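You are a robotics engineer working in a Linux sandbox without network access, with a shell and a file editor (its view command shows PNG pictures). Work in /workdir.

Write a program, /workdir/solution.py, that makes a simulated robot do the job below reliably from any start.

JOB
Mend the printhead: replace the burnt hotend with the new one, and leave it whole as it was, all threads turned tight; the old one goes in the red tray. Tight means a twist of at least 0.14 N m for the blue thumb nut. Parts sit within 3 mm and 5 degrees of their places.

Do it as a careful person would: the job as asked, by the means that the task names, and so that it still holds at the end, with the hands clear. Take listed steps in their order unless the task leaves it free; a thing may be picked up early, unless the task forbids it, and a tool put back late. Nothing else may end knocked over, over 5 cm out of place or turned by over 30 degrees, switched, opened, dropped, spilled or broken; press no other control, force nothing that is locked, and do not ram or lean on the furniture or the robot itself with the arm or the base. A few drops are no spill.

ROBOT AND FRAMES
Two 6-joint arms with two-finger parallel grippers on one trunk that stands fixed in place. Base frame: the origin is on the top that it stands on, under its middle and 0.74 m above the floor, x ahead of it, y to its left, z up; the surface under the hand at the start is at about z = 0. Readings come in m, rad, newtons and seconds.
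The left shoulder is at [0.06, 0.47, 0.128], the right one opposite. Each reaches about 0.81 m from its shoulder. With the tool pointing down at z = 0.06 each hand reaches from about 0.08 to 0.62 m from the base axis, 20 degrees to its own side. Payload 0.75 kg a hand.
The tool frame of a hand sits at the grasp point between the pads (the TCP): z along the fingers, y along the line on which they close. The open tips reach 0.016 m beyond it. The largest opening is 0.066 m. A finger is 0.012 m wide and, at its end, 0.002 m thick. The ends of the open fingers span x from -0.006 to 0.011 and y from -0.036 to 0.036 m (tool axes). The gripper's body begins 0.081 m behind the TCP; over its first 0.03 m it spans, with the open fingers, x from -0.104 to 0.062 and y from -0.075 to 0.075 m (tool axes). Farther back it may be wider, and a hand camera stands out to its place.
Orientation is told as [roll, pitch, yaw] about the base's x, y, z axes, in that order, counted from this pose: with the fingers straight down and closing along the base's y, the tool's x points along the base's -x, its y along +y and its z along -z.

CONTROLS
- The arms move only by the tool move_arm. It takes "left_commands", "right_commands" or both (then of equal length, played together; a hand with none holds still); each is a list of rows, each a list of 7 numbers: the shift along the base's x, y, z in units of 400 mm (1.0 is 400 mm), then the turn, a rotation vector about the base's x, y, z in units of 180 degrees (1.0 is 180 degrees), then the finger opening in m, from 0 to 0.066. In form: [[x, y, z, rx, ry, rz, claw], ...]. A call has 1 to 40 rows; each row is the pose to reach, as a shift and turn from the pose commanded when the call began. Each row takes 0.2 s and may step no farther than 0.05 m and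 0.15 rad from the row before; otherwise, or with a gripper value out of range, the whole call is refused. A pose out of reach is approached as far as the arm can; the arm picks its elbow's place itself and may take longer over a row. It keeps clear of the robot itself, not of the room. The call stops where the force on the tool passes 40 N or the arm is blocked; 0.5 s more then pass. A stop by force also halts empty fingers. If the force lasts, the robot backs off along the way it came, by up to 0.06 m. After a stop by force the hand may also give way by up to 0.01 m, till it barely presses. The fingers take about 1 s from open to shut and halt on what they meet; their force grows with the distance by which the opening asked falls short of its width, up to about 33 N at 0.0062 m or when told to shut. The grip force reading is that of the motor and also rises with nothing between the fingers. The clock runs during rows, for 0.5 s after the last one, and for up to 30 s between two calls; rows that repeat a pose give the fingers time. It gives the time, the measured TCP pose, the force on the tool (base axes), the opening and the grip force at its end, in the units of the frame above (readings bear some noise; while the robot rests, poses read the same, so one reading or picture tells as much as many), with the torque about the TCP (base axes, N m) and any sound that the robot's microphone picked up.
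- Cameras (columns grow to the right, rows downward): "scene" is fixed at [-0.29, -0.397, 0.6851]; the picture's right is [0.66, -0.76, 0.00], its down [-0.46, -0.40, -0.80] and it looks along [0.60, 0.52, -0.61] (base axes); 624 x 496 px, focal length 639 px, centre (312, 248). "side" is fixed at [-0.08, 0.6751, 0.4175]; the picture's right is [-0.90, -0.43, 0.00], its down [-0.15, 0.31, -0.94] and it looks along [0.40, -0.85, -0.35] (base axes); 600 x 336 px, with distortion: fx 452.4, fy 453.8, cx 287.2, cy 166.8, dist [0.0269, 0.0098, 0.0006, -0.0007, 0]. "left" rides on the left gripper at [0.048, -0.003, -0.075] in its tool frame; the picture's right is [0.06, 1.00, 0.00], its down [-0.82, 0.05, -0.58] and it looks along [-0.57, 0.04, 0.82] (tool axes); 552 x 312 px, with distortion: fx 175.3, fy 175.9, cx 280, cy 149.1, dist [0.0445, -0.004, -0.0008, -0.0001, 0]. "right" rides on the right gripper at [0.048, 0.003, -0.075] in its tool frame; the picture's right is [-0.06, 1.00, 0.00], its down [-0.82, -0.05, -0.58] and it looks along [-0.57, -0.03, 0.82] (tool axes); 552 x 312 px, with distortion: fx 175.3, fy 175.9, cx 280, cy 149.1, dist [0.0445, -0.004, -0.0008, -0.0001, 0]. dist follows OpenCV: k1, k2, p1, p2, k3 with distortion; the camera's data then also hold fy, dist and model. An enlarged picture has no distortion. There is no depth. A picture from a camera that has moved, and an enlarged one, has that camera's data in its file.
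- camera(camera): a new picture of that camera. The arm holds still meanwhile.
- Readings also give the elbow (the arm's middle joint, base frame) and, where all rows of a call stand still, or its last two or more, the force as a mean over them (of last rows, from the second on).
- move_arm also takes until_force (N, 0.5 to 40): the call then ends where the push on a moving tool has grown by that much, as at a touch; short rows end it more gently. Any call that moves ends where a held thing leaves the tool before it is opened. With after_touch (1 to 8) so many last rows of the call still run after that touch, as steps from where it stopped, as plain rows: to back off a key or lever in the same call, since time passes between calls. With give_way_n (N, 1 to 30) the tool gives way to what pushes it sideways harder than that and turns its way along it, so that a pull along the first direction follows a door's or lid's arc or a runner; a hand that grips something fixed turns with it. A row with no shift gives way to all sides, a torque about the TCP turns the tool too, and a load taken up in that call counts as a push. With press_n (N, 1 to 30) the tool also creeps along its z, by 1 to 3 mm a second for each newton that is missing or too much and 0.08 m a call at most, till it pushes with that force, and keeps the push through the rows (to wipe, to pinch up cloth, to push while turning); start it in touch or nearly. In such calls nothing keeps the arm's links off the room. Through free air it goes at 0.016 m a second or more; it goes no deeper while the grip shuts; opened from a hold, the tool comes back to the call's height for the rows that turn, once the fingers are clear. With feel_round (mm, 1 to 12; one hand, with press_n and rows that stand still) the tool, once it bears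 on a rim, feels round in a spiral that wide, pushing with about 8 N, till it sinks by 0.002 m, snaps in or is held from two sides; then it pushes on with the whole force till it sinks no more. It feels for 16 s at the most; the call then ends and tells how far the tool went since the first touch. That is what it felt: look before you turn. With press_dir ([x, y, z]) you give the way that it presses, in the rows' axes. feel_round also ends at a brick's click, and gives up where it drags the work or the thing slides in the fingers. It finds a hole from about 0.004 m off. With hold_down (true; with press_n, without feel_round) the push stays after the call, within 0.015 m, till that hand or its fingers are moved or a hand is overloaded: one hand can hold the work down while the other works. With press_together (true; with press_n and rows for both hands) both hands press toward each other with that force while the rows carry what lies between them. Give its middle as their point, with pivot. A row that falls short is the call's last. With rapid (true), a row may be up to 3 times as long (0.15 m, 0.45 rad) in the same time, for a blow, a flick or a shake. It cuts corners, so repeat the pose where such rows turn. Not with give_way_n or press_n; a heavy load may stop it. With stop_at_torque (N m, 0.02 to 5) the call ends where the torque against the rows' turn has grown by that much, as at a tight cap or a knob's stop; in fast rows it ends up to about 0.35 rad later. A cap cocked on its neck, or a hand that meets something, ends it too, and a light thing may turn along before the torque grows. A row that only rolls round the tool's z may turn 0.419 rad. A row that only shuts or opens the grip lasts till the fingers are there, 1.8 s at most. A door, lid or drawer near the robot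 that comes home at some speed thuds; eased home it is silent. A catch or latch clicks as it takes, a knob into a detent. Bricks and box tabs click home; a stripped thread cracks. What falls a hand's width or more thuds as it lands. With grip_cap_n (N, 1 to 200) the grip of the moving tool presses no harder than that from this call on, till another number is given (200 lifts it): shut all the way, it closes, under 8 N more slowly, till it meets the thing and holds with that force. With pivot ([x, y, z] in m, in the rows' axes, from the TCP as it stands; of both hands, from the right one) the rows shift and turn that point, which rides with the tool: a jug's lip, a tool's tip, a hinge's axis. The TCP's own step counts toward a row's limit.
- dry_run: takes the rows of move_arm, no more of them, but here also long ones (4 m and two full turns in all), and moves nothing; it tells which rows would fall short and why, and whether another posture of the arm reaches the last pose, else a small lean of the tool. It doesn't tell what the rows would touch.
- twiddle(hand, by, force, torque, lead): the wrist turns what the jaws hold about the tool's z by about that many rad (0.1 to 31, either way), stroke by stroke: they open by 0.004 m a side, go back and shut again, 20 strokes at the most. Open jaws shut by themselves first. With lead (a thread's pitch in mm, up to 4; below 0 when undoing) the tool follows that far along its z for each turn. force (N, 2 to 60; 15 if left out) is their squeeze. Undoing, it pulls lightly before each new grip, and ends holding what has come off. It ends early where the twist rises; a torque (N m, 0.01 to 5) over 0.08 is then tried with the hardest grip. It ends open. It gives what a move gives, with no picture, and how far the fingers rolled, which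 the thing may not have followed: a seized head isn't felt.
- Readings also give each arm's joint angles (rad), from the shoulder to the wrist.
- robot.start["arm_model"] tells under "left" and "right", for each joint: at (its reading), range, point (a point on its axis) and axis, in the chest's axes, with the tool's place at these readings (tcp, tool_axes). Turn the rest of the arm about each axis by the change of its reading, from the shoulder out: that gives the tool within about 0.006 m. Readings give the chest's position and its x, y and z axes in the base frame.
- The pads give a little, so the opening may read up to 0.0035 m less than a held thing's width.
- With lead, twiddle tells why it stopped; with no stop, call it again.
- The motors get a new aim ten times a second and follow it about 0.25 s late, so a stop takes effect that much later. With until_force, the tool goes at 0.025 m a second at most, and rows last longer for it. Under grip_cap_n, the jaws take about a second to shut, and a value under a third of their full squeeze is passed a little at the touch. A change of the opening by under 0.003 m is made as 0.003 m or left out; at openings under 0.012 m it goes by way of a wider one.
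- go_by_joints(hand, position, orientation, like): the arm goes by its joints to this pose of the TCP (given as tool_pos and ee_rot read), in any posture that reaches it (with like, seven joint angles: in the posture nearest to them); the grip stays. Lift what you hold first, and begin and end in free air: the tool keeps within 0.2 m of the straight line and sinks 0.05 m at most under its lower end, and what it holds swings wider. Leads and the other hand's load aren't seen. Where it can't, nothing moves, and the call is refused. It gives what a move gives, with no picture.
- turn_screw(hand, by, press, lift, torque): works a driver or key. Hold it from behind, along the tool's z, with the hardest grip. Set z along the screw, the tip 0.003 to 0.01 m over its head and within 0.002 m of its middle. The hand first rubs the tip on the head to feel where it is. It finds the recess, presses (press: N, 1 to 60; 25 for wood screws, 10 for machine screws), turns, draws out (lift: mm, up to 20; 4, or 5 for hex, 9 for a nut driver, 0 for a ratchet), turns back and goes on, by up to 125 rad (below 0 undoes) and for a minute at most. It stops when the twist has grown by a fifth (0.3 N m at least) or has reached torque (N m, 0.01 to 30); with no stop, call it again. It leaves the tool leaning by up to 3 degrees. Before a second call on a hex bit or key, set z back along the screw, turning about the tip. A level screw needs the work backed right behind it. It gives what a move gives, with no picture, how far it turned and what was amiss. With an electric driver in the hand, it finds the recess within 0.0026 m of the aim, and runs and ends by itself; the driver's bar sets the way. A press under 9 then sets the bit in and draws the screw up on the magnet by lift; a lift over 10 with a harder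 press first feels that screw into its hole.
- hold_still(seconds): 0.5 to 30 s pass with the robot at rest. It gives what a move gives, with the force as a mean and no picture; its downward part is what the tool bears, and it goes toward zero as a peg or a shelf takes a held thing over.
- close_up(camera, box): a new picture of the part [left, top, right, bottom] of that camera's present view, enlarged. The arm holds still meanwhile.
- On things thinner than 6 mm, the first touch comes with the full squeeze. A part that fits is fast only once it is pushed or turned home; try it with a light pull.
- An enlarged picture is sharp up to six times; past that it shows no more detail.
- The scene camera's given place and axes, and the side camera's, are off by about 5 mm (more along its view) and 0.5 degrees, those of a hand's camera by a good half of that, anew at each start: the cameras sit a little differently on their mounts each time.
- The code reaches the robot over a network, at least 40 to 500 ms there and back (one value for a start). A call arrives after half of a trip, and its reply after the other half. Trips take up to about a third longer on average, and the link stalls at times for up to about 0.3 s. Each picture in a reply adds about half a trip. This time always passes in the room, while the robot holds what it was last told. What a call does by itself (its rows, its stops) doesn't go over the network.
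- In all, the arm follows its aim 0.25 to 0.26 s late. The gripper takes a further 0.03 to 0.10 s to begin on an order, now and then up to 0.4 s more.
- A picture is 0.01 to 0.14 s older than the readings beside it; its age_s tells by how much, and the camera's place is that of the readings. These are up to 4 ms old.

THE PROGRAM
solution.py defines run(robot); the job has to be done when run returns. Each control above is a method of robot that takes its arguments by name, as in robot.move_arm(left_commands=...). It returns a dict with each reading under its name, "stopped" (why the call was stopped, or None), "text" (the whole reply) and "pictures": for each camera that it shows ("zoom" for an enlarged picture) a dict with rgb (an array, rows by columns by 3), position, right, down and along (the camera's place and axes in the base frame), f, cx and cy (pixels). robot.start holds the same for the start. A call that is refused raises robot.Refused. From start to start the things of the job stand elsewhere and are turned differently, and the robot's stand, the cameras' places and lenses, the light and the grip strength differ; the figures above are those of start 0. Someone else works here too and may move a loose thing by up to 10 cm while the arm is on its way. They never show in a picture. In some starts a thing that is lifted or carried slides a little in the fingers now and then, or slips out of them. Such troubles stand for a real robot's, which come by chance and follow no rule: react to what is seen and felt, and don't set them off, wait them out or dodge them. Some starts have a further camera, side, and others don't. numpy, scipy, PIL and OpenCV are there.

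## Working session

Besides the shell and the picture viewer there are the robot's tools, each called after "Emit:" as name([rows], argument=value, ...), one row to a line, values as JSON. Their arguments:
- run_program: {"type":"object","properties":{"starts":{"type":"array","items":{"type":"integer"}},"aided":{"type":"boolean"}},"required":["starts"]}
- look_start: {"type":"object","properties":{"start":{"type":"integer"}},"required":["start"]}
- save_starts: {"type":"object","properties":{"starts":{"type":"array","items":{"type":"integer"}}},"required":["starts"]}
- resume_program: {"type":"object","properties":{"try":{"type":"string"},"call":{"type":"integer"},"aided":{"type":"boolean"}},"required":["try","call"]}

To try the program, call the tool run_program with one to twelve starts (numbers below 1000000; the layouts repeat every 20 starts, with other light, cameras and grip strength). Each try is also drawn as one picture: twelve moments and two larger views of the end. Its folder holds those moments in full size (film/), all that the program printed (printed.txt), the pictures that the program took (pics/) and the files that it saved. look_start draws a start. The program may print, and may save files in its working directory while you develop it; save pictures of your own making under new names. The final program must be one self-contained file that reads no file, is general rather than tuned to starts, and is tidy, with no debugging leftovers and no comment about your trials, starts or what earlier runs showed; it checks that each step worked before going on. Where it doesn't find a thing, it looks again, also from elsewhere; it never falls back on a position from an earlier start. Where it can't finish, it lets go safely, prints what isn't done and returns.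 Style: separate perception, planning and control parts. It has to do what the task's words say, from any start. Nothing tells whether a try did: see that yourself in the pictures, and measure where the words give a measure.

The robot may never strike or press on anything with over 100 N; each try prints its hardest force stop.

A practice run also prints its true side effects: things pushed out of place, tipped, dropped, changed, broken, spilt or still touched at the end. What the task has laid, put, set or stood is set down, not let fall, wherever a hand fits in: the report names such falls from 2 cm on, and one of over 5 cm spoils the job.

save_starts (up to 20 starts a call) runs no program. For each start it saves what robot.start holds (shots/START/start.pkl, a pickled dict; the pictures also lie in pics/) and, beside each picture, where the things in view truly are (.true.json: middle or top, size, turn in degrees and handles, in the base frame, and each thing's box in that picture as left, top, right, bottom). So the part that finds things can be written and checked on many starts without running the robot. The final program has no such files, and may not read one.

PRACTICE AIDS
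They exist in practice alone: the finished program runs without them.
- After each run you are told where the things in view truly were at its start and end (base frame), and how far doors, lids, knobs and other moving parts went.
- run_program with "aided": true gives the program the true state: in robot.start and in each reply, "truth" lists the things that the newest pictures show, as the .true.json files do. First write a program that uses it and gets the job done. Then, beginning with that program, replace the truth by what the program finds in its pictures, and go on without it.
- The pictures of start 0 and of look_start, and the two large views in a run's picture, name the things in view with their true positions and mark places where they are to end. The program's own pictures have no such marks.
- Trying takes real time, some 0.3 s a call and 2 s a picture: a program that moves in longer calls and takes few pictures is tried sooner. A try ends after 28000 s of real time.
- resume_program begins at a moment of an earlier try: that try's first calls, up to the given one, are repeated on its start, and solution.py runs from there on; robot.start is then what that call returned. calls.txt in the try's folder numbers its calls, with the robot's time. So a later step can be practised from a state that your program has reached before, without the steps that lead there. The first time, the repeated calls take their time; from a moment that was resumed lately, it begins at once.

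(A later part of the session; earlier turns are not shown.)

```bash
cd /workdir; cp -r src src_037; cat src/10_geometry.py src/20_solids.py src/30_things.py | head -520
```

```text
"""Mends a printhead: nuts and fan cover off, burnt hotend into the tray, new one in, cover on, nuts tight.

Perception fits the known shapes to the pictures, and so keeps a belief of where the parts and the hands are.
Planning chooses hand, grip, place and route in that belief. Control moves by sight, and looks after each contact.
The next step always follows from the belief, so a part that slips or is moved is sought and taken up again.
"""

import contextlib
import functools
import itertools
from collections import namedtuple

import cv2
import numpy as np
from scipy.spatial import ConvexHull
from scipy.spatial.transform import Rotation

MM = 0.001
DEG = np.pi / 180
X, Y, Z = np.eye(3)


# ======================================================================================
# Geometry: poses are 4 x 4 matrices, lengths are metres
# ======================================================================================

def unit(v):
    return np.asarray(v, float) / np.linalg.norm(v)


def turn(vector):
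    return Rotation.from_rotvec(np.array(vector, float)).as_matrix()


def turn_vector(rotation):
    return Rotation.from_matrix(np.array(rotation)).as_rotvec()


def angle_between(a, b):
    return float(np.arccos(np.clip(unit(a) @ unit(b), -1, 1)))


def swing(a, b):
    """The shortest rotation that takes direction a to direction b."""
    axis = np.cross(a, b)
    if np.linalg.norm(axis) < 1e-9:
        axis = np.cross(a, X if abs(unit(a)[0]) < 0.9 else Y)
    return turn(unit(axis) * angle_between(a, b))


def pose(position=(0, 0, 0), rotation=np.eye(3)):
    result = np.eye(4)
    result[:3, :3], result[:3, 3] = rotation, position
    return result


def inverse(frame):
    return pose(-frame[:3, :3].T @ frame[:3, 3], frame[:3, :3].T)


def carry(frame, points):
    return np.asarray(points, float) @ frame[:3, :3].T + frame[:3, 3]


def shifted(frame, shift):
    return pose(frame[:3, 3] + shift, frame[:3, :3])


def nudged(frame, step):
    """The frame shifted by step[:3] and turned about its origin by step[3:] (base axes)."""
    return pose(frame[:3, 3] + step[:3], turn(step[3:]) @ frame[:3, :3])


def step_between(start, end):
    return np.r_[end[:3, 3] - start[:3, 3], turn_vector(end[:3, :3] @ start[:3, :3].T)]


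def spun(frame, angle):
    """The frame turned about its own z."""
    return frame @ pose(rotation=turn(Z * angle))


def turned_about(frame, point, vector):
    return pose(point, turn(vector)) @ shifted(frame, -point)


def wrapped(angle):
    return (angle + np.pi) % (2 * np.pi) - np.pi


FINGERS_DOWN = np.diag([-1.0, 1.0, -1.0])


class Chain:
    """Kinematics of one arm, from the model that the robot gives."""

    MOVING = [0, 1, 3, 4, 5, 6]
    INWARD_SWING = 1.33

    def __init__(self, start, side):
        model = start["arm_model"][side]
        chest = np.array(start["chest position"])
        self.rest = np.array(model["at"])[self.MOVING]
        self.limits = np.array(model["range"])[self.MOVING]
        self.limits[0, 1] = self.INWARD_SWING
        self.points = np.array(model["point"])[self.MOVING] + chest
        self.axes = np.array([unit(model["axis"][i]) for i in self.MOVING])
        axes = Rotation.from_matrix(np.array(model["tool_axes"]).T).as_matrix()
        self.tool = pose(np.array(model["tcp"]) + chest, axes)
        self.span = np.linalg.norm(self.points[[2, 4]] - self.points[[1, 2]], axis=1).sum()

    def lay_out(self, joints):
        """The tool's pose, and each joint's place and axis."""
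        turns = Rotation.from_rotvec(self.axes * (joints - self.rest)[:, None]).as_matrix()
        link, points, axes = np.eye(4), [], []
        for rotation, point, axis in zip(turns, self.points, self.axes):
            points.append(carry(link, point))
            axes.append(link[:3, :3] @ axis)
            link = link @ pose(point - rotation @ point, rotation)
        return link @ self.tool, np.array(points), np.array(axes)

    def forward(self, joints):
        return self.lay_out(joints)[0]

    def jacobian(self, joints):
        tool, points, axes = self.lay_out(joints)
        return tool, np.vstack([np.cross(axes, tool[:3, 3] - points).T, axes.T])

    def posture(self, target):
        """The joint angles for a pose with the elbow up and the wrist bent down, or None."""
        wrist = carry(target @ inverse(self.tool), self.points[4])
        if np.linalg.norm(wrist - self.points[1]) > self.span:
            return None
        now, then = (point - self.points[0] for point in (self.points[4], wrist))
        seed = self.rest.copy()
        seed[0] += wrapped(np.arctan2(then[1], then[0]) - np.arctan2(now[1], now[0])) * self.axes[0, 2]
        joints = self.solve(target, seed)
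        if joints is not None:
            if wrapped(joints[4]) < 0:
                joints[3:] = joints[3] + np.pi, -joints[4], joints[5] + np.pi
            joints[3:] = wrapped(joints[3:])
        return joints

    def solve(self, target, seed):
        """The joint angles near seed that give the target pose, or None."""
        joints = np.array(seed, float)
        for _ in range(40):
            tool, jacobian = self.jacobian(joints)
            error = step_between(tool, target)
            if np.abs(error).max() < 1e-6:
                return joints
            step = np.linalg.solve(jacobian.T @ jacobian + 1e-6 * np.eye(6), jacobian.T @ error)
            joints += step / max(1.0, np.abs(step).max() / 0.4)
        return None

    def margins(self, joints):
        return np.minimum(joints - self.limits[:, 0], self.limits[:, 1] - joints)

    def line(self, joints, target, stride=0.02):
        """Joint angles, one set a row, that lead the tool straight to the target, or None."""
        here = self.forward(joints)
        step = step_between(here, target)
        count = int(max(np.linalg.norm(step[:3]) / stride, np.linalg.norm(step[3:]) / 0.1)) + 1
        path = []
        for k in range(1, count + 1):
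            joints = self.solve(nudged(here, step * k / count), joints)
            if joints is None or self.margins(joints).min() < -0.05:
                return None
            path.append(joints)
        return path

    def sweep(self, start, end):
        """Joint angles, one set a row, that change evenly from start to end."""
        tools = [self.forward(joints) for joints in np.linspace(start, end, 9)]
        steps = np.array([step_between(a, b) for a, b in zip(tools, tools[1:])])
        pace = max(np.linalg.norm(steps[:, :3], axis=1).max() / 0.03, np.linalg.norm(steps[:, 3:], axis=1).max() / 0.11)
        return list(np.linspace(start, end, int(8 * pace) + 2)[1:])


# ======================================================================================
# Shapes: every thing is a few convex solids, each of one paint
# ======================================================================================

PAINTS = {
    "nothing": (128, 128, 128), "robot": (32, 31, 31), "table": (115, 120, 130),
    "board": (160, 148, 125), "grey": (100, 100, 105), "black": (40, 40, 42),
    "steel": (135, 135, 138), "burnt": (60, 43, 34), "orange": (185, 95, 42),
    "blue": (35, 70, 150), "red": (160, 40, 38), "tray": (165, 66, 62), "bore": (14, 20, 40),
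    "soot": (42, 39, 39),
}
PAINT = {name: index for index, name in enumerate(PAINTS)}
ROUGH = np.inf
FAR = 0.03
BOTH = (-1, 1)


class Solid:
    """The convex hull of some corners, true to the real thing within error (both in mm)."""

    def __init__(self, corners, paint, error=0.15):
        self.corners = np.array(corners, float) * MM
        self.paint, self.error = PAINT[paint], error * MM
        hull = ConvexHull(self.corners)
        self.planes = hull.equations[np.unique(hull.equations.round(7), axis=0, return_index=True)[1]]
        self.middle = (self.corners.min(axis=0) + self.corners.max(axis=0)) / 2
        self.radius = np.linalg.norm(self.corners - self.middle, axis=1).max()
        face, corner = np.nonzero(hull.neighbors > np.arange(len(hull.neighbors))[:, None])
        normals = hull.equations[np.c_[face, hull.neighbors[face, corner]], :3]
        ends = np.c_[hull.simplices[face, (corner + 1) % 3], hull.simplices[face, (corner + 2) % 3]]
        flatness = (normals[:, 0] * normals[:, 1]).sum(axis=1)
        self.edges, self.edge_normals = ends[flatness < 0.99999], normals[flatness < 0.99999]

    def skin(self):
        """Points along the edges, the closer together the smaller the solid is."""
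        spacing = max(2 * MM, self.radius / 10)
        points = np.concatenate([np.linspace(a, b, int(np.linalg.norm(b - a) / spacing) + 2)
                                 for a, b in self.corners[self.edges]])
        return points[np.unique((points / spacing).round(), axis=0, return_index=True)[1]]

    def entry(self, origin, rays):
        """How far each unit ray goes before it enters the solid (inf where it misses)."""
        result = np.full(len(rays), np.inf)
        offset = self.middle - origin
        near = np.flatnonzero(offset @ offset - (rays @ offset) ** 2 < self.radius ** 2)
        slope = rays[near] @ self.planes[:, :3].T
        reach = -(self.planes[:, :3] @ origin + self.planes[:, 3]) / (slope + 1e-15)
        enter = np.where(slope < 0, reach, -np.inf).max(axis=1)
        leave = np.where(slope < 0, np.inf, reach).min(axis=1)
        hit = (enter < leave) & (enter > 0)
        result[near[hit]] = enter[hit]
        return result

    def distance(self, points):
        """A lower bound on how near the points come, below zero inside and FAR at most."""
        near = points[((points - self.middle) ** 2).sum(axis=1) < (self.radius + FAR) ** 2]
        return (near @ self.planes[:, :3].T + self.planes[:, 3]).max(axis=1).min(initial=FAR)


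def block(xs, ys, zs, paint, bevel=0.0, **error):
    corners = np.array(list(itertools.product(xs, ys, zs)), float)
    if bevel:
        inward = np.sign(corners.mean(axis=0) - corners) * bevel
        corners = np.concatenate([corners + inward * (1 - axis) for axis in (X, Y, Z)])
    return Solid(corners, paint, **error)


def drum(profile, paint, at=(0, 0), sides=36, **error):
    """A solid of revolution about z from (radius, height) pairs."""
    angles = np.arange(sides) * 2 * np.pi / sides
    return Solid([(at[0] + radius * np.cos(a), at[1] + radius * np.sin(a), height)
                  for radius, height in profile for a in angles], paint, **error)


def rod(radius, zs, paint, at=(0, 0), sides=36, **error):
    return drum([(radius, z) for z in zs], paint, at, sides, **error)


def basin(half_x, half_y, corner, floor, height, taper, paint):
    """A floor and four walls with rounded upright edges, narrower by taper at the foot."""
    rim = [np.array([sx * (half_x - corner + corner * np.cos(a)), sy * (half_y - corner + corner * np.sin(a))])
           for sx in BOTH for sy in BOTH for a in np.linspace(0, np.pi / 2, 5)]
    walls = [[point for point in rim if s * point[k] > half - corner / 3]
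             for k, half in enumerate((half_x, half_y)) for s in BOTH]
    foot = 1 - taper / np.array([half_x, half_y])
    return [Solid([*((*point * foot, 0) for point in outline), *((*point, top) for point in outline)], paint, 0.8)
            for outline, top in ((rim, floor), *((wall, height) for wall in walls))]


class Body:
    """A shape at its believed pose."""

    def __init__(self, name, solids, frame):
        self.name, self.solids, self.pose = name, solids, np.array(frame)
        self.radius = max(np.linalg.norm(solid.middle) + solid.radius for solid in solids)

    def at(self, frame):
        return Body(self.name, self.solids, frame)

    @property
    def position(self):
        return self.pose[:3, 3].copy()

    @property
    def axis(self):
        return self.pose[:3, 2].copy()

    @property
    def skin(self):
        return carry(self.pose, np.concatenate([solid.skin for solid in self.solids]))

    @property
    def bottom(self):
        return min(carry(self.pose, solid.corners)[:, 2].min() for solid in self.solids)

    def entry(self, origin, rays):
        """Range and paint of what each ray meets first on this body."""
        local_origin, local_rays = carry(inverse(self.pose), origin), rays @ self.pose[:3, :3]
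        ranges = np.array([solid.entry(local_origin, local_rays) for solid in self.solids])
        first = ranges.argmin(axis=0)
        return ranges.min(axis=0), np.array([solid.paint for solid in self.solids])[first]

    def distance(self, points):
        local = carry(inverse(self.pose), points)
        local = local[(local ** 2).sum(axis=1) < (self.radius + FAR) ** 2]
        return min(solid.distance(local) for solid in self.solids) if len(local) else FAR


def gap(bodies, others):
    """How near two sets of bodies come to each other, FAR at most."""
    pairs = [(a, b) for a in bodies for b in others
             if np.linalg.norm(a.position - b.position) < a.radius + b.radius + FAR]
    return min((b.distance(a.skin) for pair in pairs for a, b in (pair, pair[::-1])), default=FAR)


def slack(shift_mm, turn_deg, rise_mm=None, tilt_deg=None):
    """Uncertainty of a pose; height and tilt may be known better or worse than the rest."""
    rise_mm = shift_mm if rise_mm is None else rise_mm
    tilt_deg = turn_deg if tilt_deg is None else tilt_deg
    return np.r_[np.array([shift_mm, shift_mm, rise_mm]) * MM,
                 np.array([tilt_deg, tilt_deg, turn_deg]) * DEG]


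def within(frame, other, tolerance):
    return np.all(np.abs(step_between(frame, other)) < tolerance)


def hidden(points, eye, bodies):
    """Which of the points the bodies hide from the eye."""
    ranges = np.linalg.norm(points - eye, axis=1)
    return cast(bodies, eye, (points - eye) / ranges[:, None])[0] < ranges


def cast(bodies, origin, rays):
    """Range, paint and body number of what each ray meets first."""
    ranges, paints = map(np.array, zip(*(body.entry(origin, rays) for body in bodies)))
    owner = ranges.argmin(axis=0)
    nearest = ranges.min(axis=0)
    paint = np.where(np.isinf(nearest), PAINT["nothing"], paints[owner, np.arange(len(rays))])
    return nearest, paint, np.where(np.isinf(nearest), -1, owner)


# ======================================================================================
# The things of the job, in mm. The stand's frame is on the board under its middle, with y
# along its length; the board uses the same frame. Loose parts have theirs in their middle,
# with z up as they are built in and y along the line on which the fingers take them.
# ======================================================================================

BOARD_THICKNESS = 12 * MM
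BOARD_X, BOARD_Y = (-95, 125), (-300, 300)
STUD_SPAN = 38
TRAY_FLOOR = 4 * MM
TRAY_INSIDE = np.array([36, 51, 22]) * MM

BOARD = [block(BOARD_X, BOARD_Y, (-12, 0), "board", bevel=1.5),
         block((-34, -26), (160, 230), (0, 4), "grey", error=ROUGH),
         *(rod(15, (0, 25.7), "grey", (-30, y)) for y in (160, 230)),
         *(block((sx * x, sx * 51.5), (sy * y, sy * 71.5), (0, 4.5), "orange")
           for sx in BOTH for sy in BOTH for x, y in ((45.5, 49.5), (29.5, 65.5)))]
BOARD_EDGES = [*(block((x, x + 0.1), BOARD_Y, (-12, 20), "board") for x in BOARD_X),
               *(block(BOARD_X, (y, y + 0.1), (-12, 20), "board") for y in BOARD_Y)]

# Room to keep out of: where the leaflet leans behind the board, and where other things lie beside its ends.
LEAFLET_ROOM = [Solid([(x, y, z) for z in (-12, 270) for x in (139 + 0.35 * z, 400) for y in (low, low + 200)],
                      "robot", ROUGH) for low in range(-400, 400, 200)]
CLUTTER_ROOM = [block((-100, 200), (s * 340, s * 540), (-12, 38), "robot", error=ROUGH) for s in BOTH]

STAND = [block((-45, 45), (-65, 65), (0, 14), "black", bevel=1.0),
         block((-27, 27), (-55, 55), (50, 60), "black", bevel=0.5),
         rod(18.5, (60, 60.2), "steel"),
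         *(block((-16, 16), (s * 36, s * 52), (14, 50), "steel") for s in BOTH),
         *(rod(6.5, (60, 80), "steel", (0, s * STUD_SPAN), 6, error=0.4) for s in BOTH),
         *(rod(2.5, (80, 97), "steel", (0, s * STUD_SPAN), 12) for s in BOTH),
         *(rod(2.7, (60, 61.7), "steel", (sx * 20, sy * 48), 16) for sx in BOTH for sy in BOTH)]


def hotend_shape(paint, block_paint, nozzle_paint):
    return [drum([(0.5, -30.5), (3.3, -27.5), (3.3, -24.5)], nozzle_paint, sides=12, error=ROUGH),
            rod(7.9, (-24.5, -13), block_paint),
            rod(2, (-13, -8), "steel", sides=12, error=ROUGH),
            rod(10.9, (-8, 17.5), paint),
            drum([(5.9, 17.5), (5.9, 28.4), (4.6, 29.5)], paint),
            rod(3, (29.5, 30.5), "black", sides=12, error=ROUGH)]


# Where the parts belong, in the stand's frame.
HOTEND_SEAT = pose((0, 0, 62.5 * MM))
COVER_SEAT = pose((0, 0, 75.5 * MM), turn(Z * 90 * DEG))
NUT_SEATS = [pose((0, s * STUD_SPAN * MM, 96.5 * MM)) for s in BOTH]

# frame: where the fingers take a part, closing along its y. width: how wide the part is there.
# depth: how far along the fingers it sits. cost: how much worse this is than the best grip.
Grip = namedtuple("Grip", "frame width depth cost")
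NUT_GRIP = Grip(pose(Z * 2 * MM), 20 * MM, 12 * MM, 0)
NUT_GRIPS = [NUT_GRIP, Grip(pose(Z * -1.5 * MM), 20 * MM, 13 * MM, 4)]
HOTEND_GRIPS = [Grip(pose(Z * 10 * MM), 22 * MM, 10 * MM, 0), Grip(pose(Z * -19.5 * MM), 16 * MM, 11 * MM, 1)]
COVER_GRIPS = [*(Grip(spun(pose(Z * 2 * MM), yaw), 54 * MM, 8 * MM, 0) for yaw in (0, np.pi)),
               *(Grip(spun(pose((0, s * 19 * MM, 4 * MM)), k * np.pi / 2), 32 * MM, 11 * MM, 8)
                 for s in BOTH for k in BOTH)]

# paint: what a thing is spotted by. rests: the ways it can lie, the handiest first. round: whether
# any turn about z leaves it as it is. entries: the heights over its seat at which it meets the
# printhead. squeeze: the force to hold it with.
Kind = namedtuple("Kind", "solids paint rests round entries grips squeeze", defaults=[None] * 3)
UPRIGHT, LYING, UPSIDE_DOWN = (turn(Y * angle * DEG) for angle in (0, 90, 180))
ON_ITS_FLANK = turn(X * 90 * DEG)

TRAY = Kind(basin(45, 60, 8.3, 4, 23, 2, "tray"), "tray", [UPRIGHT], False)
NUT = Kind([drum([(9.95, -2.6), (10.25, -1.6), (10.25, 5.7), (9.7, 6.5)], "blue", error=0.3),
            rod(6.5, (-6.5, -2.5), "blue"),
            *(rod(3, (s * 6.5, s * 6.55), "bore", sides=20, error=1) for s in BOTH)],
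           "blue", [UPRIGHT, LYING, UPSIDE_DOWN], True, [7 * MM], NUT_GRIPS, 20)
COVER = Kind([block((-STUD_SPAN, STUD_SPAN), (-9, 9), (4.5, 14.3), "orange"),
              block((-16, 16), (-21, 21), (4.5, 14.3), "orange"),
              *(rod(10, (4.5, 14.3), "orange", (s * STUD_SPAN, 0)) for s in BOTH),
              *(block((-16, 16), (s * 19, s * 21), (-14.5, 14.3), "orange") for s in BOTH),
              *(block((-14, 14), (s * 21, s * 27), (-14, 13.9), "black") for s in BOTH)],
             "orange", [UPRIGHT, ON_ITS_FLANK, UPSIDE_DOWN], False, [17 * MM], COVER_GRIPS, 25)
NEW_HOTEND, BURNT_HOTEND = (Kind(hotend_shape(*paints), paints[0], [LYING], True, [23 * MM, 5.3 * MM], HOTEND_GRIPS, 30)
                            for paints in (("red", "steel", "orange"), ("burnt", "soot", "soot")))


class Hold:
    """A part's pose in the tool's frame when the fingers come at some pitch to the z of a grip."""

    def __init__(self, grip, pitch):
        self.grip, self.pitch = grip, pitch
        fingers = grip.frame @ pose(rotation=FINGERS_DOWN @ turn(Y * pitch))
        self.pose = pose((PAD_MIDDLE, 0, grip.depth)) @ inverse(fingers)


class Part(Body):
    """A thing that can be moved. Each looks the same after half a turn about its z."""

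    def __init__(self, name, kind, stand_frame, seat=None):
        super().__init__(name, kind.solids, stand_frame if seat is None else stand_frame @ seat)
        self.kind, self.seat = kind, seat

    def holds(self):
        """The holds in which nothing but the pads touches it."""
        holds = [Hold(grip, pitch) for grip in self.kind.grips for pitch in np.arange(-180, 180, 5) * DEG]
        return [hold for hold in holds
                if gap([self.at(hold.pose)], [Body("fingers", finger_shape(hold.grip.width + 2 * MM), pose())]) > 0]

    def resting(self, rotation, ground):
        """Its pose when it lies, turned so, on a point of some surface."""
        return pose(ground - Z * self.at(pose(rotation=rotation)).bottom, rotation)

    def stands_round(self, frame):
        """Whether, at that pose, a turn about the upright leaves it as it is."""
        return self.kind.round and abs(frame[2, 2]) > 0.95

    def lies_round(self, frame):
        return self.kind.round and not self.stands_round(frame)

    def end_for_end(self, frame):
        """The pose in which it would look most as it does at frame, though the other way round."""
        bulk = max(self.solids, key=lambda solid: solid.radius).middle * self.kind.round
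        return turned_about(frame, carry(frame, bulk), self.alike(frame)[0][:3, 1] * np.pi)

    def alike(self, frame):
        """The poses that are as good as frame; a round part has its y level in them."""
        if self.lies_round(frame):
            level = spun(frame, np.arctan2(frame[2, 1], frame[2, 0]))
            return [level, spun(level, np.pi)]
        return [spun(frame, angle * DEG) for angle in range(0, 360, 15)] if self.kind.round else [frame]

    def squared(self, grasp, most=np.pi):
        """Its pose in the tool's frame, turned from grasp as two flat pads turn it, unless by more than most."""
        if self.kind.round:
            grasp = spun(grasp, np.arctan2(-grasp[1, 0], grasp[1, 1]))
        face = max((s * grasp[:3, k] for k in (0, 1) for s in BOTH), key=lambda normal: normal[1])
        return pose(PADS, swing(face, Y)) @ shifted(grasp, -PADS) if angle_between(face, Y) < most else grasp


# The robot's own shape and its table. Fingers and gripper are in the tool's frame.
FINGERTIP = 16 * MM
PAD_MIDDLE = 2.7 * MM
PADS = X * PAD_MIDDLE + Z * 10 * MM
FULL_OPENING = 0.066


@functools.lru_cache(maxsize=256)
def finger_shape(*openings):
    """The room that both fingers take at all the openings: the tapering ends exactly, the rest roughly."""
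    tip, middle = ((-1.5, 8.55), (-0.1, 1.55), 16), ((-18.2, 17.35), (4.55, 22.6), -30)
    knuckle, root = ((-28, 27), (4.5, 26), -48), ((-28, 27), (4.5, 28), -82)
    return [Solid([(x, s * (opening / 2 / MM + y), z) for xs, ys, z in sections
                   for x in xs for y in ys for opening in openings], "robot", error)
            for s in BOTH for sections, error in (((tip, middle), 0.15), ((middle, knuckle, root), ROUGH))]


GRIPPER = [block((-36, 36), (-75, 75), (-108, -81), "robot", error=ROUGH),
           block((-32, 32), (-32, 32), (-225, -108), "robot", error=ROUGH),
           block((30, 63), (-10, 10), (-92, -64), "robot", error=ROUGH),
           block((-118, -30), (-23, 23), (-146, -102), "robot", error=ROUGH)]
ARM_LINK = [rod(38, (0, 325), "robot", sides=12, error=ROUGH),
            drum([(45, -55), (70, -25), (70, 70), (38, 130)], "robot", sides=12, error=ROUGH)]
PEDESTAL = [rod(114, (0, 30), "robot", sides=12, error=ROUGH), rod(78, (30, 150), "robot", sides=12, error=ROUGH)]
TABLE = [block((-80, 650), (-650, 650), (-30, 0), "table", error=ROUGH)]
TRUNK = [rod(48, (0, 36), "robot", sides=16, error=ROUGH),
         rod(44, (36, 115), "robot", sides=16, error=ROUGH),
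         *(Solid([(24 * np.cos(a) - 0.34 * (z - 115), 22 * np.sin(a), z)
                  for a in np.arange(12) * np.pi / 6 for z in (low, low + 150)], "robot", ROUGH)
           for low in range(115, 900, 150))]
```

```bash
cd /workdir; cat src/40_fitting.py
```

```text
# ======================================================================================
# Perception, part 1: pictures, and fitting shapes to the edges in them
# ======================================================================================

def tones(rgb):
    """Two colour ratios and the brightness, as logarithms: their steps ignore the light."""
    level = np.log(np.asarray(rgb, np.float32) + 12)
    return np.stack([level[..., 0] - level[..., 1], level[..., 2] - level[..., 1],
                     0.5 * level.mean(axis=-1)], axis=-1)


PAINT_TONES = tones(list(PAINTS.values()))
EDGE_TONES = PAINT_TONES * [0.65, 0.65, 1]  # Shade and light from the other side dull a paint at its edge.
EDGE_YIELD = np.array([0.6 if name in ("burnt", "soot") else 1 for name in PAINTS])  # These mirror what is near.


class Picture:
    """A picture without lens distortion, and the place that was read for its camera."""

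    def __init__(self, data):
        self.focal = np.array([data["f"], data.get("fy", data["f"])], float)
        self.centre = np.array([data["cx"], data["cy"]], float) - 0.5
        self.rgb = np.ascontiguousarray(data["rgb"])
        self.size = np.array(self.rgb.shape[1::-1])
        self.corners = np.array([(0, 0), self.size - 1], float)
        if "dist" in data:
            lens = np.r_[np.c_[np.diag(self.focal), self.centre], [[0, 0, 1]]], np.array(data["dist"], float)
            maps = cv2.initUndistortRectifyMap(*lens, None, lens[0], self.rgb.shape[1::-1], cv2.CV_32FC1)
            self.rgb = cv2.remap(self.rgb, *maps, cv2.INTER_LINEAR, borderMode=cv2.BORDER_REPLICATE)
            self.corners = cv2.undistortPoints(self.corners[:, None], *lens, P=lens[0])[:, 0].clip(0, self.size - 1)
        axes = np.array([data["right"], data["down"], data["along"]]).T
        self.read_pose = pose(data["position"], Rotation.from_matrix(axes).as_matrix())
        self.smooth = cv2.GaussianBlur(self.rgb.astype(np.float32), (0, 0), 0.7)

    def project(self, camera, points):
        local = carry(inverse(camera), points)
        depth = np.maximum(local[..., 2:], 1e-4)
        return local[..., :2] / depth * self.focal + self.centre, depth[..., 0]

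    def rays(self, camera, pixels):
        flat = (np.asarray(pixels, float) - self.centre) / self.focal
        local = np.concatenate([flat, np.ones_like(flat[..., :1])], axis=-1)
        return local / np.linalg.norm(local, axis=-1, keepdims=True) @ camera[:3, :3].T

    def shows(self, pixels, margin=0.0):
        return np.all((pixels >= self.corners[0] + margin) & (pixels <= self.corners[1] - margin), axis=-1)

    def sample(self, pixels):
        pixels = pixels.astype(np.float32)
        return cv2.remap(self.smooth, pixels[..., 0], pixels[..., 1], cv2.INTER_LINEAR,
                         borderMode=cv2.BORDER_REPLICATE)


class View:
    """Pictures from one place of a camera; the blinds are bodies that only hide things from it."""

    def __init__(self, name, pictures, camera, blinds=()):
        self.name, self.pictures, self.pose, self.blinds = name, pictures, np.array(camera), list(blinds)

    @property
    def position(self):
        return self.pose[:3, 3].copy()


class Outline:
    """Points on the bodies' visible edges in one picture, and where the picture has them."""

    SPACING = 6.0
    CHOICES = 3

    def __init__(self, view, picture, bodies, others=()):
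        self.view, self.picture, self.bodies = view, picture, bodies
        found = [self._along_edges(body, number, solid) for number, body in enumerate(bodies)
                 for solid in body.solids if solid.error < ROUGH]
        self.local, self.owner, self.paint, self.error, self.pixels, self.normals = map(np.concatenate, zip(*found))
        self._keep_visible([*bodies, *others, *view.blinds])

    def __len__(self):
        return len(self.owner)

    def _along_edges(self, body, number, solid):
        camera = self.view.pose
        eye = carry(inverse(body.pose), self.view.position)
        ends = solid.corners[solid.edges]
        facing = np.einsum("efk,ek->ef", solid.edge_normals, eye - ends[:, 0]) > 0
        ends = ends[facing[:, 0] != facing[:, 1]]
        _, depth = self.picture.project(camera, carry(body.pose, ends))
        lengths = np.linalg.norm(ends[:, 1] - ends[:, 0], axis=1)
        counts = np.minimum(lengths * self.picture.focal[0] / np.maximum(depth.mean(axis=1), 0.05)
                            / self.SPACING, 300)
        total = np.r_[0, np.cumsum(counts)]
        marks = np.arange(0.5, total[-1])
        edge = np.searchsorted(total, marks) - 1
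        span = ends[edge, 1] - ends[edge, 0]
        local = ends[edge, 0] + span * ((marks - total[edge]) / counts[edge])[:, None]
        pixels, depth = self.picture.project(camera, carry(body.pose, local))
        ahead, _ = self.picture.project(camera, carry(body.pose, local + 1e-3 * span))
        normals = (ahead - pixels)[:, ::-1] * [1, -1]
        normals /= np.linalg.norm(normals, axis=1, keepdims=True) + 1e-12
        keep = self.picture.shows(pixels, 4) & (depth > 0.02)
        labels = (np.full(keep.sum(), value) for value in (number, solid.paint, solid.error))
        return local[keep], *labels, pixels[keep], normals[keep]

    def _keep_visible(self, scene):
        """Keeps the points that nothing hides and that part two paints of some contrast."""
        eye = self.view.position
        offsets = np.array([0, -0.5, 0.5, -2.0, 2.0])[:, None, None] * self.normals
        rays = self.picture.rays(self.view.pose, (self.pixels + offsets).reshape(-1, 2))
        ranges, paints, _ = (values.reshape(5, -1) for values in cast(scene, eye, rays))
        self.ranges = np.linalg.norm(self.points() - eye, axis=1)
        self.sides = paints[1:3].T
        contrast = np.linalg.norm(PAINT_TONES[paints[2]] - PAINT_TONES[paints[1]], axis=1)
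        by_robot = (paints == PAINT["robot"]).any(axis=0) & (self.paint != PAINT["robot"])
        keep = ((ranges[0] > self.ranges - 0.3 * MM) & (contrast > 0.2) & ~by_robot
                & (paints[1] == paints[3]) & (paints[2] == paints[4])
                & (paints[1:3] == self.paint).any(axis=0) & (paints != PAINT["nothing"]).all(axis=0))
        for name in ("local", "owner", "paint", "error", "pixels", "normals", "sides", "ranges"):
            setattr(self, name, getattr(self, name)[keep])

    def points(self):
        frames = np.array([body.pose for body in self.bodies])[self.owner]
        return np.einsum("nij,nj->ni", frames[:, :3, :3], self.local) + frames[:, :3, 3]

    def belongs_to(self, bodies):
        return np.array([body in bodies for body in self.bodies])[self.owner]

    def _rate(self, before, after):
        """Up to 1: how well the tones on both sides of each point fit its two paints.

        Where these differ in colour, that is enough, since a shadow may undo the step in brightness.
        """
        first, second = np.moveaxis(EDGE_TONES[self.sides], 1, 0)[:, :, None]
        step, wanted = after - before, second - first
        colourful = np.linalg.norm(wanted[..., :2], axis=-1) > 0.3
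        agreement = np.maximum(self._agreement(step, wanted),
                               self._agreement(step[..., :2], wanted[..., :2]) * colourful)
        off_colour = sum(np.minimum(self._off_colour(seen, own), self._off_colour(seen, (first + second) / 2))
                         for seen, own in ((before, first), (after, second)))
        return np.tanh(1.5 * agreement - 3 * off_colour)

    @staticmethod
    def _agreement(step, wanted):
        size = np.linalg.norm(wanted, axis=-1) + 1e-6
        along = (step * wanted).sum(axis=-1) / size
        across = np.sqrt(np.maximum((step ** 2).sum(axis=-1) - along ** 2, 0))
        return (along - 0.3 * across) / np.minimum(size, 0.5)

    @staticmethod
    def _off_colour(seen, wanted):
        """How far a colour is from all that shade and gloss can make of a paint."""
        seen, wanted = seen[..., :2], wanted[..., :2]
        share = np.clip((seen * wanted).sum(axis=-1) / ((wanted ** 2).sum(axis=-1) + 1e-6), 0.5, 1.6)
        return np.maximum(np.linalg.norm(seen - share[..., None] * wanted, axis=-1) - 0.2, 0)

    def rate_turns(self, turns):
        """How well the outline fits if the camera is in truth turned by each of the turns."""
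        camera = self.view.pose
        local = np.einsum("ni,kij->nkj", self.picture.rays(camera, self.pixels), turns @ camera[:3, :3])
        pixels = local[..., :2] / local[..., 2:] * self.picture.focal + self.picture.centre
        before, after = (tones(self.picture.sample(pixels + k * self.normals[:, None])) for k in (-2.5, 2.5))
        return (np.maximum(self._rate(before, after), 0) * self.picture.shows(pixels, 3)).sum(axis=0)

    def scan(self, reach):
        """Rates each offset across each edge by how well its colours fit the two paints."""
        self.offsets = np.arange(-reach, reach + 1)
        steps = np.arange(-reach - 2, reach + 3)[None, :, None]
        line = self.pixels[:, None] + steps * self.normals[:, None]
        tangent = self.normals[:, None, ::-1] * [1, -1]
        colours = sum(self.picture.sample(line + k * tangent) for k in (-1.2, 0, 1.2)) / 3
        seen = tones(colours)
        before, after = (seen[:, :-4] + seen[:, 1:-3]) / 2, (seen[:, 3:-1] + seen[:, 4:]) / 2
        self.rating = self._rate(before, after)
        self.rating[~self.picture.shows(line[:, 2:-2], 1)] = 0
        self.slope = np.linalg.norm(colours[:, 3:-1] - colours[:, 1:-3], axis=-1)

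    def pick_candidates(self):
        """The few best edges on each scan line, to a fraction of a pixel."""
        left, here, right = self.slope[:, :-2], self.slope[:, 1:-1], self.slope[:, 2:]
        peak = (here > left) & (here >= right) & (self.rating[:, 1:-1] > 0.3)
        merit = np.where(peak, self.rating[:, 1:-1], 0)
        exact = self.offsets[1:-1] + 0.5 * (right - left) / np.maximum(2 * here - left - right, 1e-6)
        best = np.argsort(-merit, axis=1)[:, :self.CHOICES]
        self.merit = np.take_along_axis(merit, best, axis=1)
        self.found = np.where(self.merit > 0, np.take_along_axis(exact, best, axis=1), 1e4)

    def noise(self):
        """The misfit in pixels that a good match has, from picture and shape together."""
        return np.hypot(0.5, self.error * self.picture.focal[0] / self.ranges)

    def misfit(self, tolerance=0.0):
        """Each point's distance from its likeliest edge, and the weight that this deserves."""
        pixels, _ = self.picture.project(self.view.pose, self.points())
        gaps = self.found - ((pixels - self.pixels) * self.normals).sum(axis=1)[:, None]
        width = np.maximum(tolerance, 1.5 * self.noise())[:, None]
        trust = self.merit / (1 + (gaps / width) ** 2) ** 2
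        rows, choice = np.arange(len(gaps)), trust.argmax(axis=1)
        return gaps[rows, choice], trust[rows, choice]

    def on_edge(self):
        return np.abs(self.misfit()[0]) < 2 * self.noise() + 0.5 * MM * self.picture.focal[0] / self.ranges

    def effect(self, pivot):
        """How fast each point crosses its edge in the picture as it shifts, or turns about pivot."""
        points = self.points()
        local = carry(inverse(self.view.pose), points)
        flat = self.normals * self.picture.focal / local[:, 2:]
        depthwise = -(flat * local[:, :2]).sum(axis=1) / local[:, 2]
        gradient = np.c_[flat, depthwise] @ self.view.pose[:3, :3].T
        return np.c_[gradient, np.cross(points - pivot, gradient)]


class Fit:
    """Moves views and bodies until the bodies' edges lie on those in the pictures.

    free tells what may move, and by how much; riders tells which bodies move along with it.
    """

    REDUNDANCY = 6.0

    def __init__(self, views, bodies, free, riders=()):
        self.views, self.bodies, self.free, self.riders = views, list(bodies), free, dict(riders)
        self.travel, self.outlines = {}, []

    def run(self, reaches):
        """reaches: how far from the expected edges to search in each round, in metres."""
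        for reach in reaches:
            self._trace(reach)
            for share in (0.6, 0.4, 0.25, 0.15, 0.1):
                self._improve(share)
        return self

    def search(self, view, spread):
        """Turns a camera to where its first picture fits best, for a start far off."""
        riders = self.riders.get(view, [])
        outline = Outline(view, view.pictures[0], [body for body in self.bodies if body not in riders], riders)
        if len(outline):
            grid = list(itertools.product(np.linspace(-spread, spread, 15), repeat=3))
            turns = Rotation.from_rotvec(grid).as_matrix()
            ratings = np.concatenate([outline.rate_turns(part) for part in np.array_split(turns, 8)])
            self._move(view, np.r_[0, 0, 0, grid[ratings.argmax()]])
        return self

    def _trace(self, reach):
        self.outlines = list(filter(len, (Outline(view, picture, self.bodies)
                                          for view in self.views for picture in view.pictures)))
        for outline in self.outlines:
            pixels = reach * outline.picture.focal[0] / np.median(outline.ranges)
            outline.scan(int(np.clip(pixels, 3, 80)))
            outline.pick_candidates()

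    def _improve(self, share):
        """One robust Gauss-Newton step."""
        limits = np.concatenate(list(self.free.values()))
        normal = np.diag(1 / np.maximum(limits, 1e-8) ** 2)
        pull = -normal @ np.concatenate([self.travel.setdefault(thing, np.zeros(6)) for thing in self.free])
        for outline in self.outlines:
            gaps, trust = outline.misfit(share * outline.offsets[-1])
            rows = np.zeros((len(gaps), len(limits)))
            for k, thing in enumerate(self.free):
                moved = outline.belongs_to([thing, *self.riders.get(thing, ())]) * 1.0 - (thing is outline.view)
                if moved.any():
                    rows[:, 6 * k:6 * k + 6] = outline.effect(thing.position) * moved[:, None]
            weight = trust / outline.noise() ** 2 / self.REDUNDANCY
            normal += rows.T @ (rows * weight[:, None])
            pull += rows.T @ (weight * gaps)
        for thing, step in zip(self.free, np.linalg.solve(normal, pull).reshape(-1, 6)):
            self.travel[thing] += step
            self._move(thing, step)

    def _move(self, thing, step):
        motion = nudged(pose(thing.position), step) @ pose(-thing.position)
        for moved in {thing, *self.riders.get(thing, ())}:
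            moved.pose = motion @ moved.pose

    def support(self, bodies, view=None):
        """How many of these bodies' edge points lie on a real edge, and how many of them should."""
        good = total = 0
        for outline in self.outlines:
            if view in (None, outline.view):
                mine = outline.belongs_to(bodies)
                good += np.sum(mine & outline.on_edge())
                total += EDGE_YIELD[outline.paint[mine]].sum()
        return int(good), int(total)

    def confirms(self, bodies, share=0.45):
        return Match(*self.support(bodies), None).holds(share)


class Match(namedtuple("Match", "good total pose")):
    """A fitted pose, with how many of its edge points lie on real edges."""

    @property
    def merit(self):
        return self.good - 0.45 * self.total

    def holds(self, share=0.45, fewest=0):
        return self.good >= max(12, fewest, share * self.total)


class Evidence:
    """For each pixel, how much better each paint explains it than a known scene does."""

    STRIDE = 2
    SPREAD = np.array([0.16, 0.16, 0.28])

    def __init__(self, view, scene):
        self.view, self.picture = view, view.pictures[0]
        colours = self.picture.smooth[::self.STRIDE, ::self.STRIDE]
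        self.pixels = np.indices(colours.shape[:2])[::-1].transpose(1, 2, 0) * self.STRIDE
        rays = self.picture.rays(view.pose, self.pixels.reshape(-1, 2))
        self.ranges, paints, _ = (values.reshape(colours.shape[:2])
                                  for values in cast([*scene, *view.blinds], view.position, rays))
        board = colours[paints == PAINT["board"]]
        if len(board) > 200:
            colours = colours * (PAINTS["board"] / np.median(board, axis=0))
        offsets = (tones(colours) - PAINT_TONES[:, None, None]) / (self.SPREAD * self._leeway())
        self.match = np.exp(-0.5 * (offsets ** 2).sum(axis=-1))
        known = np.take_along_axis(self.match, paints[None], axis=0)
        self.gain = (self.match - np.maximum(known, 0.25)) * ~np.isin(paints, (PAINT["robot"], PAINT["nothing"]))

    @staticmethod
    def _leeway():
        """Strong colours vary more with the light than greys do."""
        strength = np.linalg.norm(PAINT_TONES[:, :2], axis=1)
        return (1 + strength[:, None] * [1, 1, 0.3])[:, None, None]

    def patches(self, paint, most, radius):
        """The rays to the largest unexplained patches of a paint that a ball of that radius could hold."""
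        mask = cv2.morphologyEx((self.gain[PAINT[paint]] > 0.1).astype(np.uint8), cv2.MORPH_CLOSE, np.ones((2, 2)))
        _, _, stats, middles = cv2.connectedComponentsWithStats(mask)
        areas, middles = stats[1:, cv2.CC_STAT_AREA], middles[1:]
        ranges = self.ranges[tuple(middles.astype(int).T[::-1])]
        greatest = 3 * np.pi * (radius / ranges * self.picture.focal[0] / self.STRIDE) ** 2
        largest = [k for k in np.argsort(-areas) if 5 <= areas[k] <= greatest[k]][:most]
        return self.picture.rays(self.view.pose, middles[largest] * self.STRIDE)

    def rate(self, bodies, middle, radius, shifts, paint="nothing"):
        """For each shift, the area (m^2) that bodies would explain within radius of middle.

        What is left of the paint round about counts against them.
        """
        eye, across = self.view.position, np.linspace(-radius, radius, 25)
        axes = swing(Z, middle - eye)[:, :2]
        rays = middle - eye + np.array(list(itertools.product(across, across))) @ axes.T
        rays /= np.linalg.norm(rays, axis=1, keepdims=True)
        ranges, paints, owners = cast(bodies, eye, rays)
        hit = owners >= 0
        ranges[~hit], paints[~hit] = np.linalg.norm(middle - eye), PAINT[paint]
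        pixels, _ = self.picture.project(self.view.pose, eye + rays * ranges[:, None] + shifts[:, None])
        column, row = np.moveaxis(np.clip(pixels, 0, self.picture.size - 1).astype(int) // self.STRIDE, -1, 0)
        gain = self.gain[paints, row, column] * self.picture.shows(pixels)
        explained = gain * (hit & (ranges < self.ranges[row, column] + 5 * MM))
        left_over = np.maximum(gain, 0) * ~hit * (paint != "nothing")
        return (explained - 0.5 * left_over).sum(axis=1) * (across[1] - across[0]) ** 2
```

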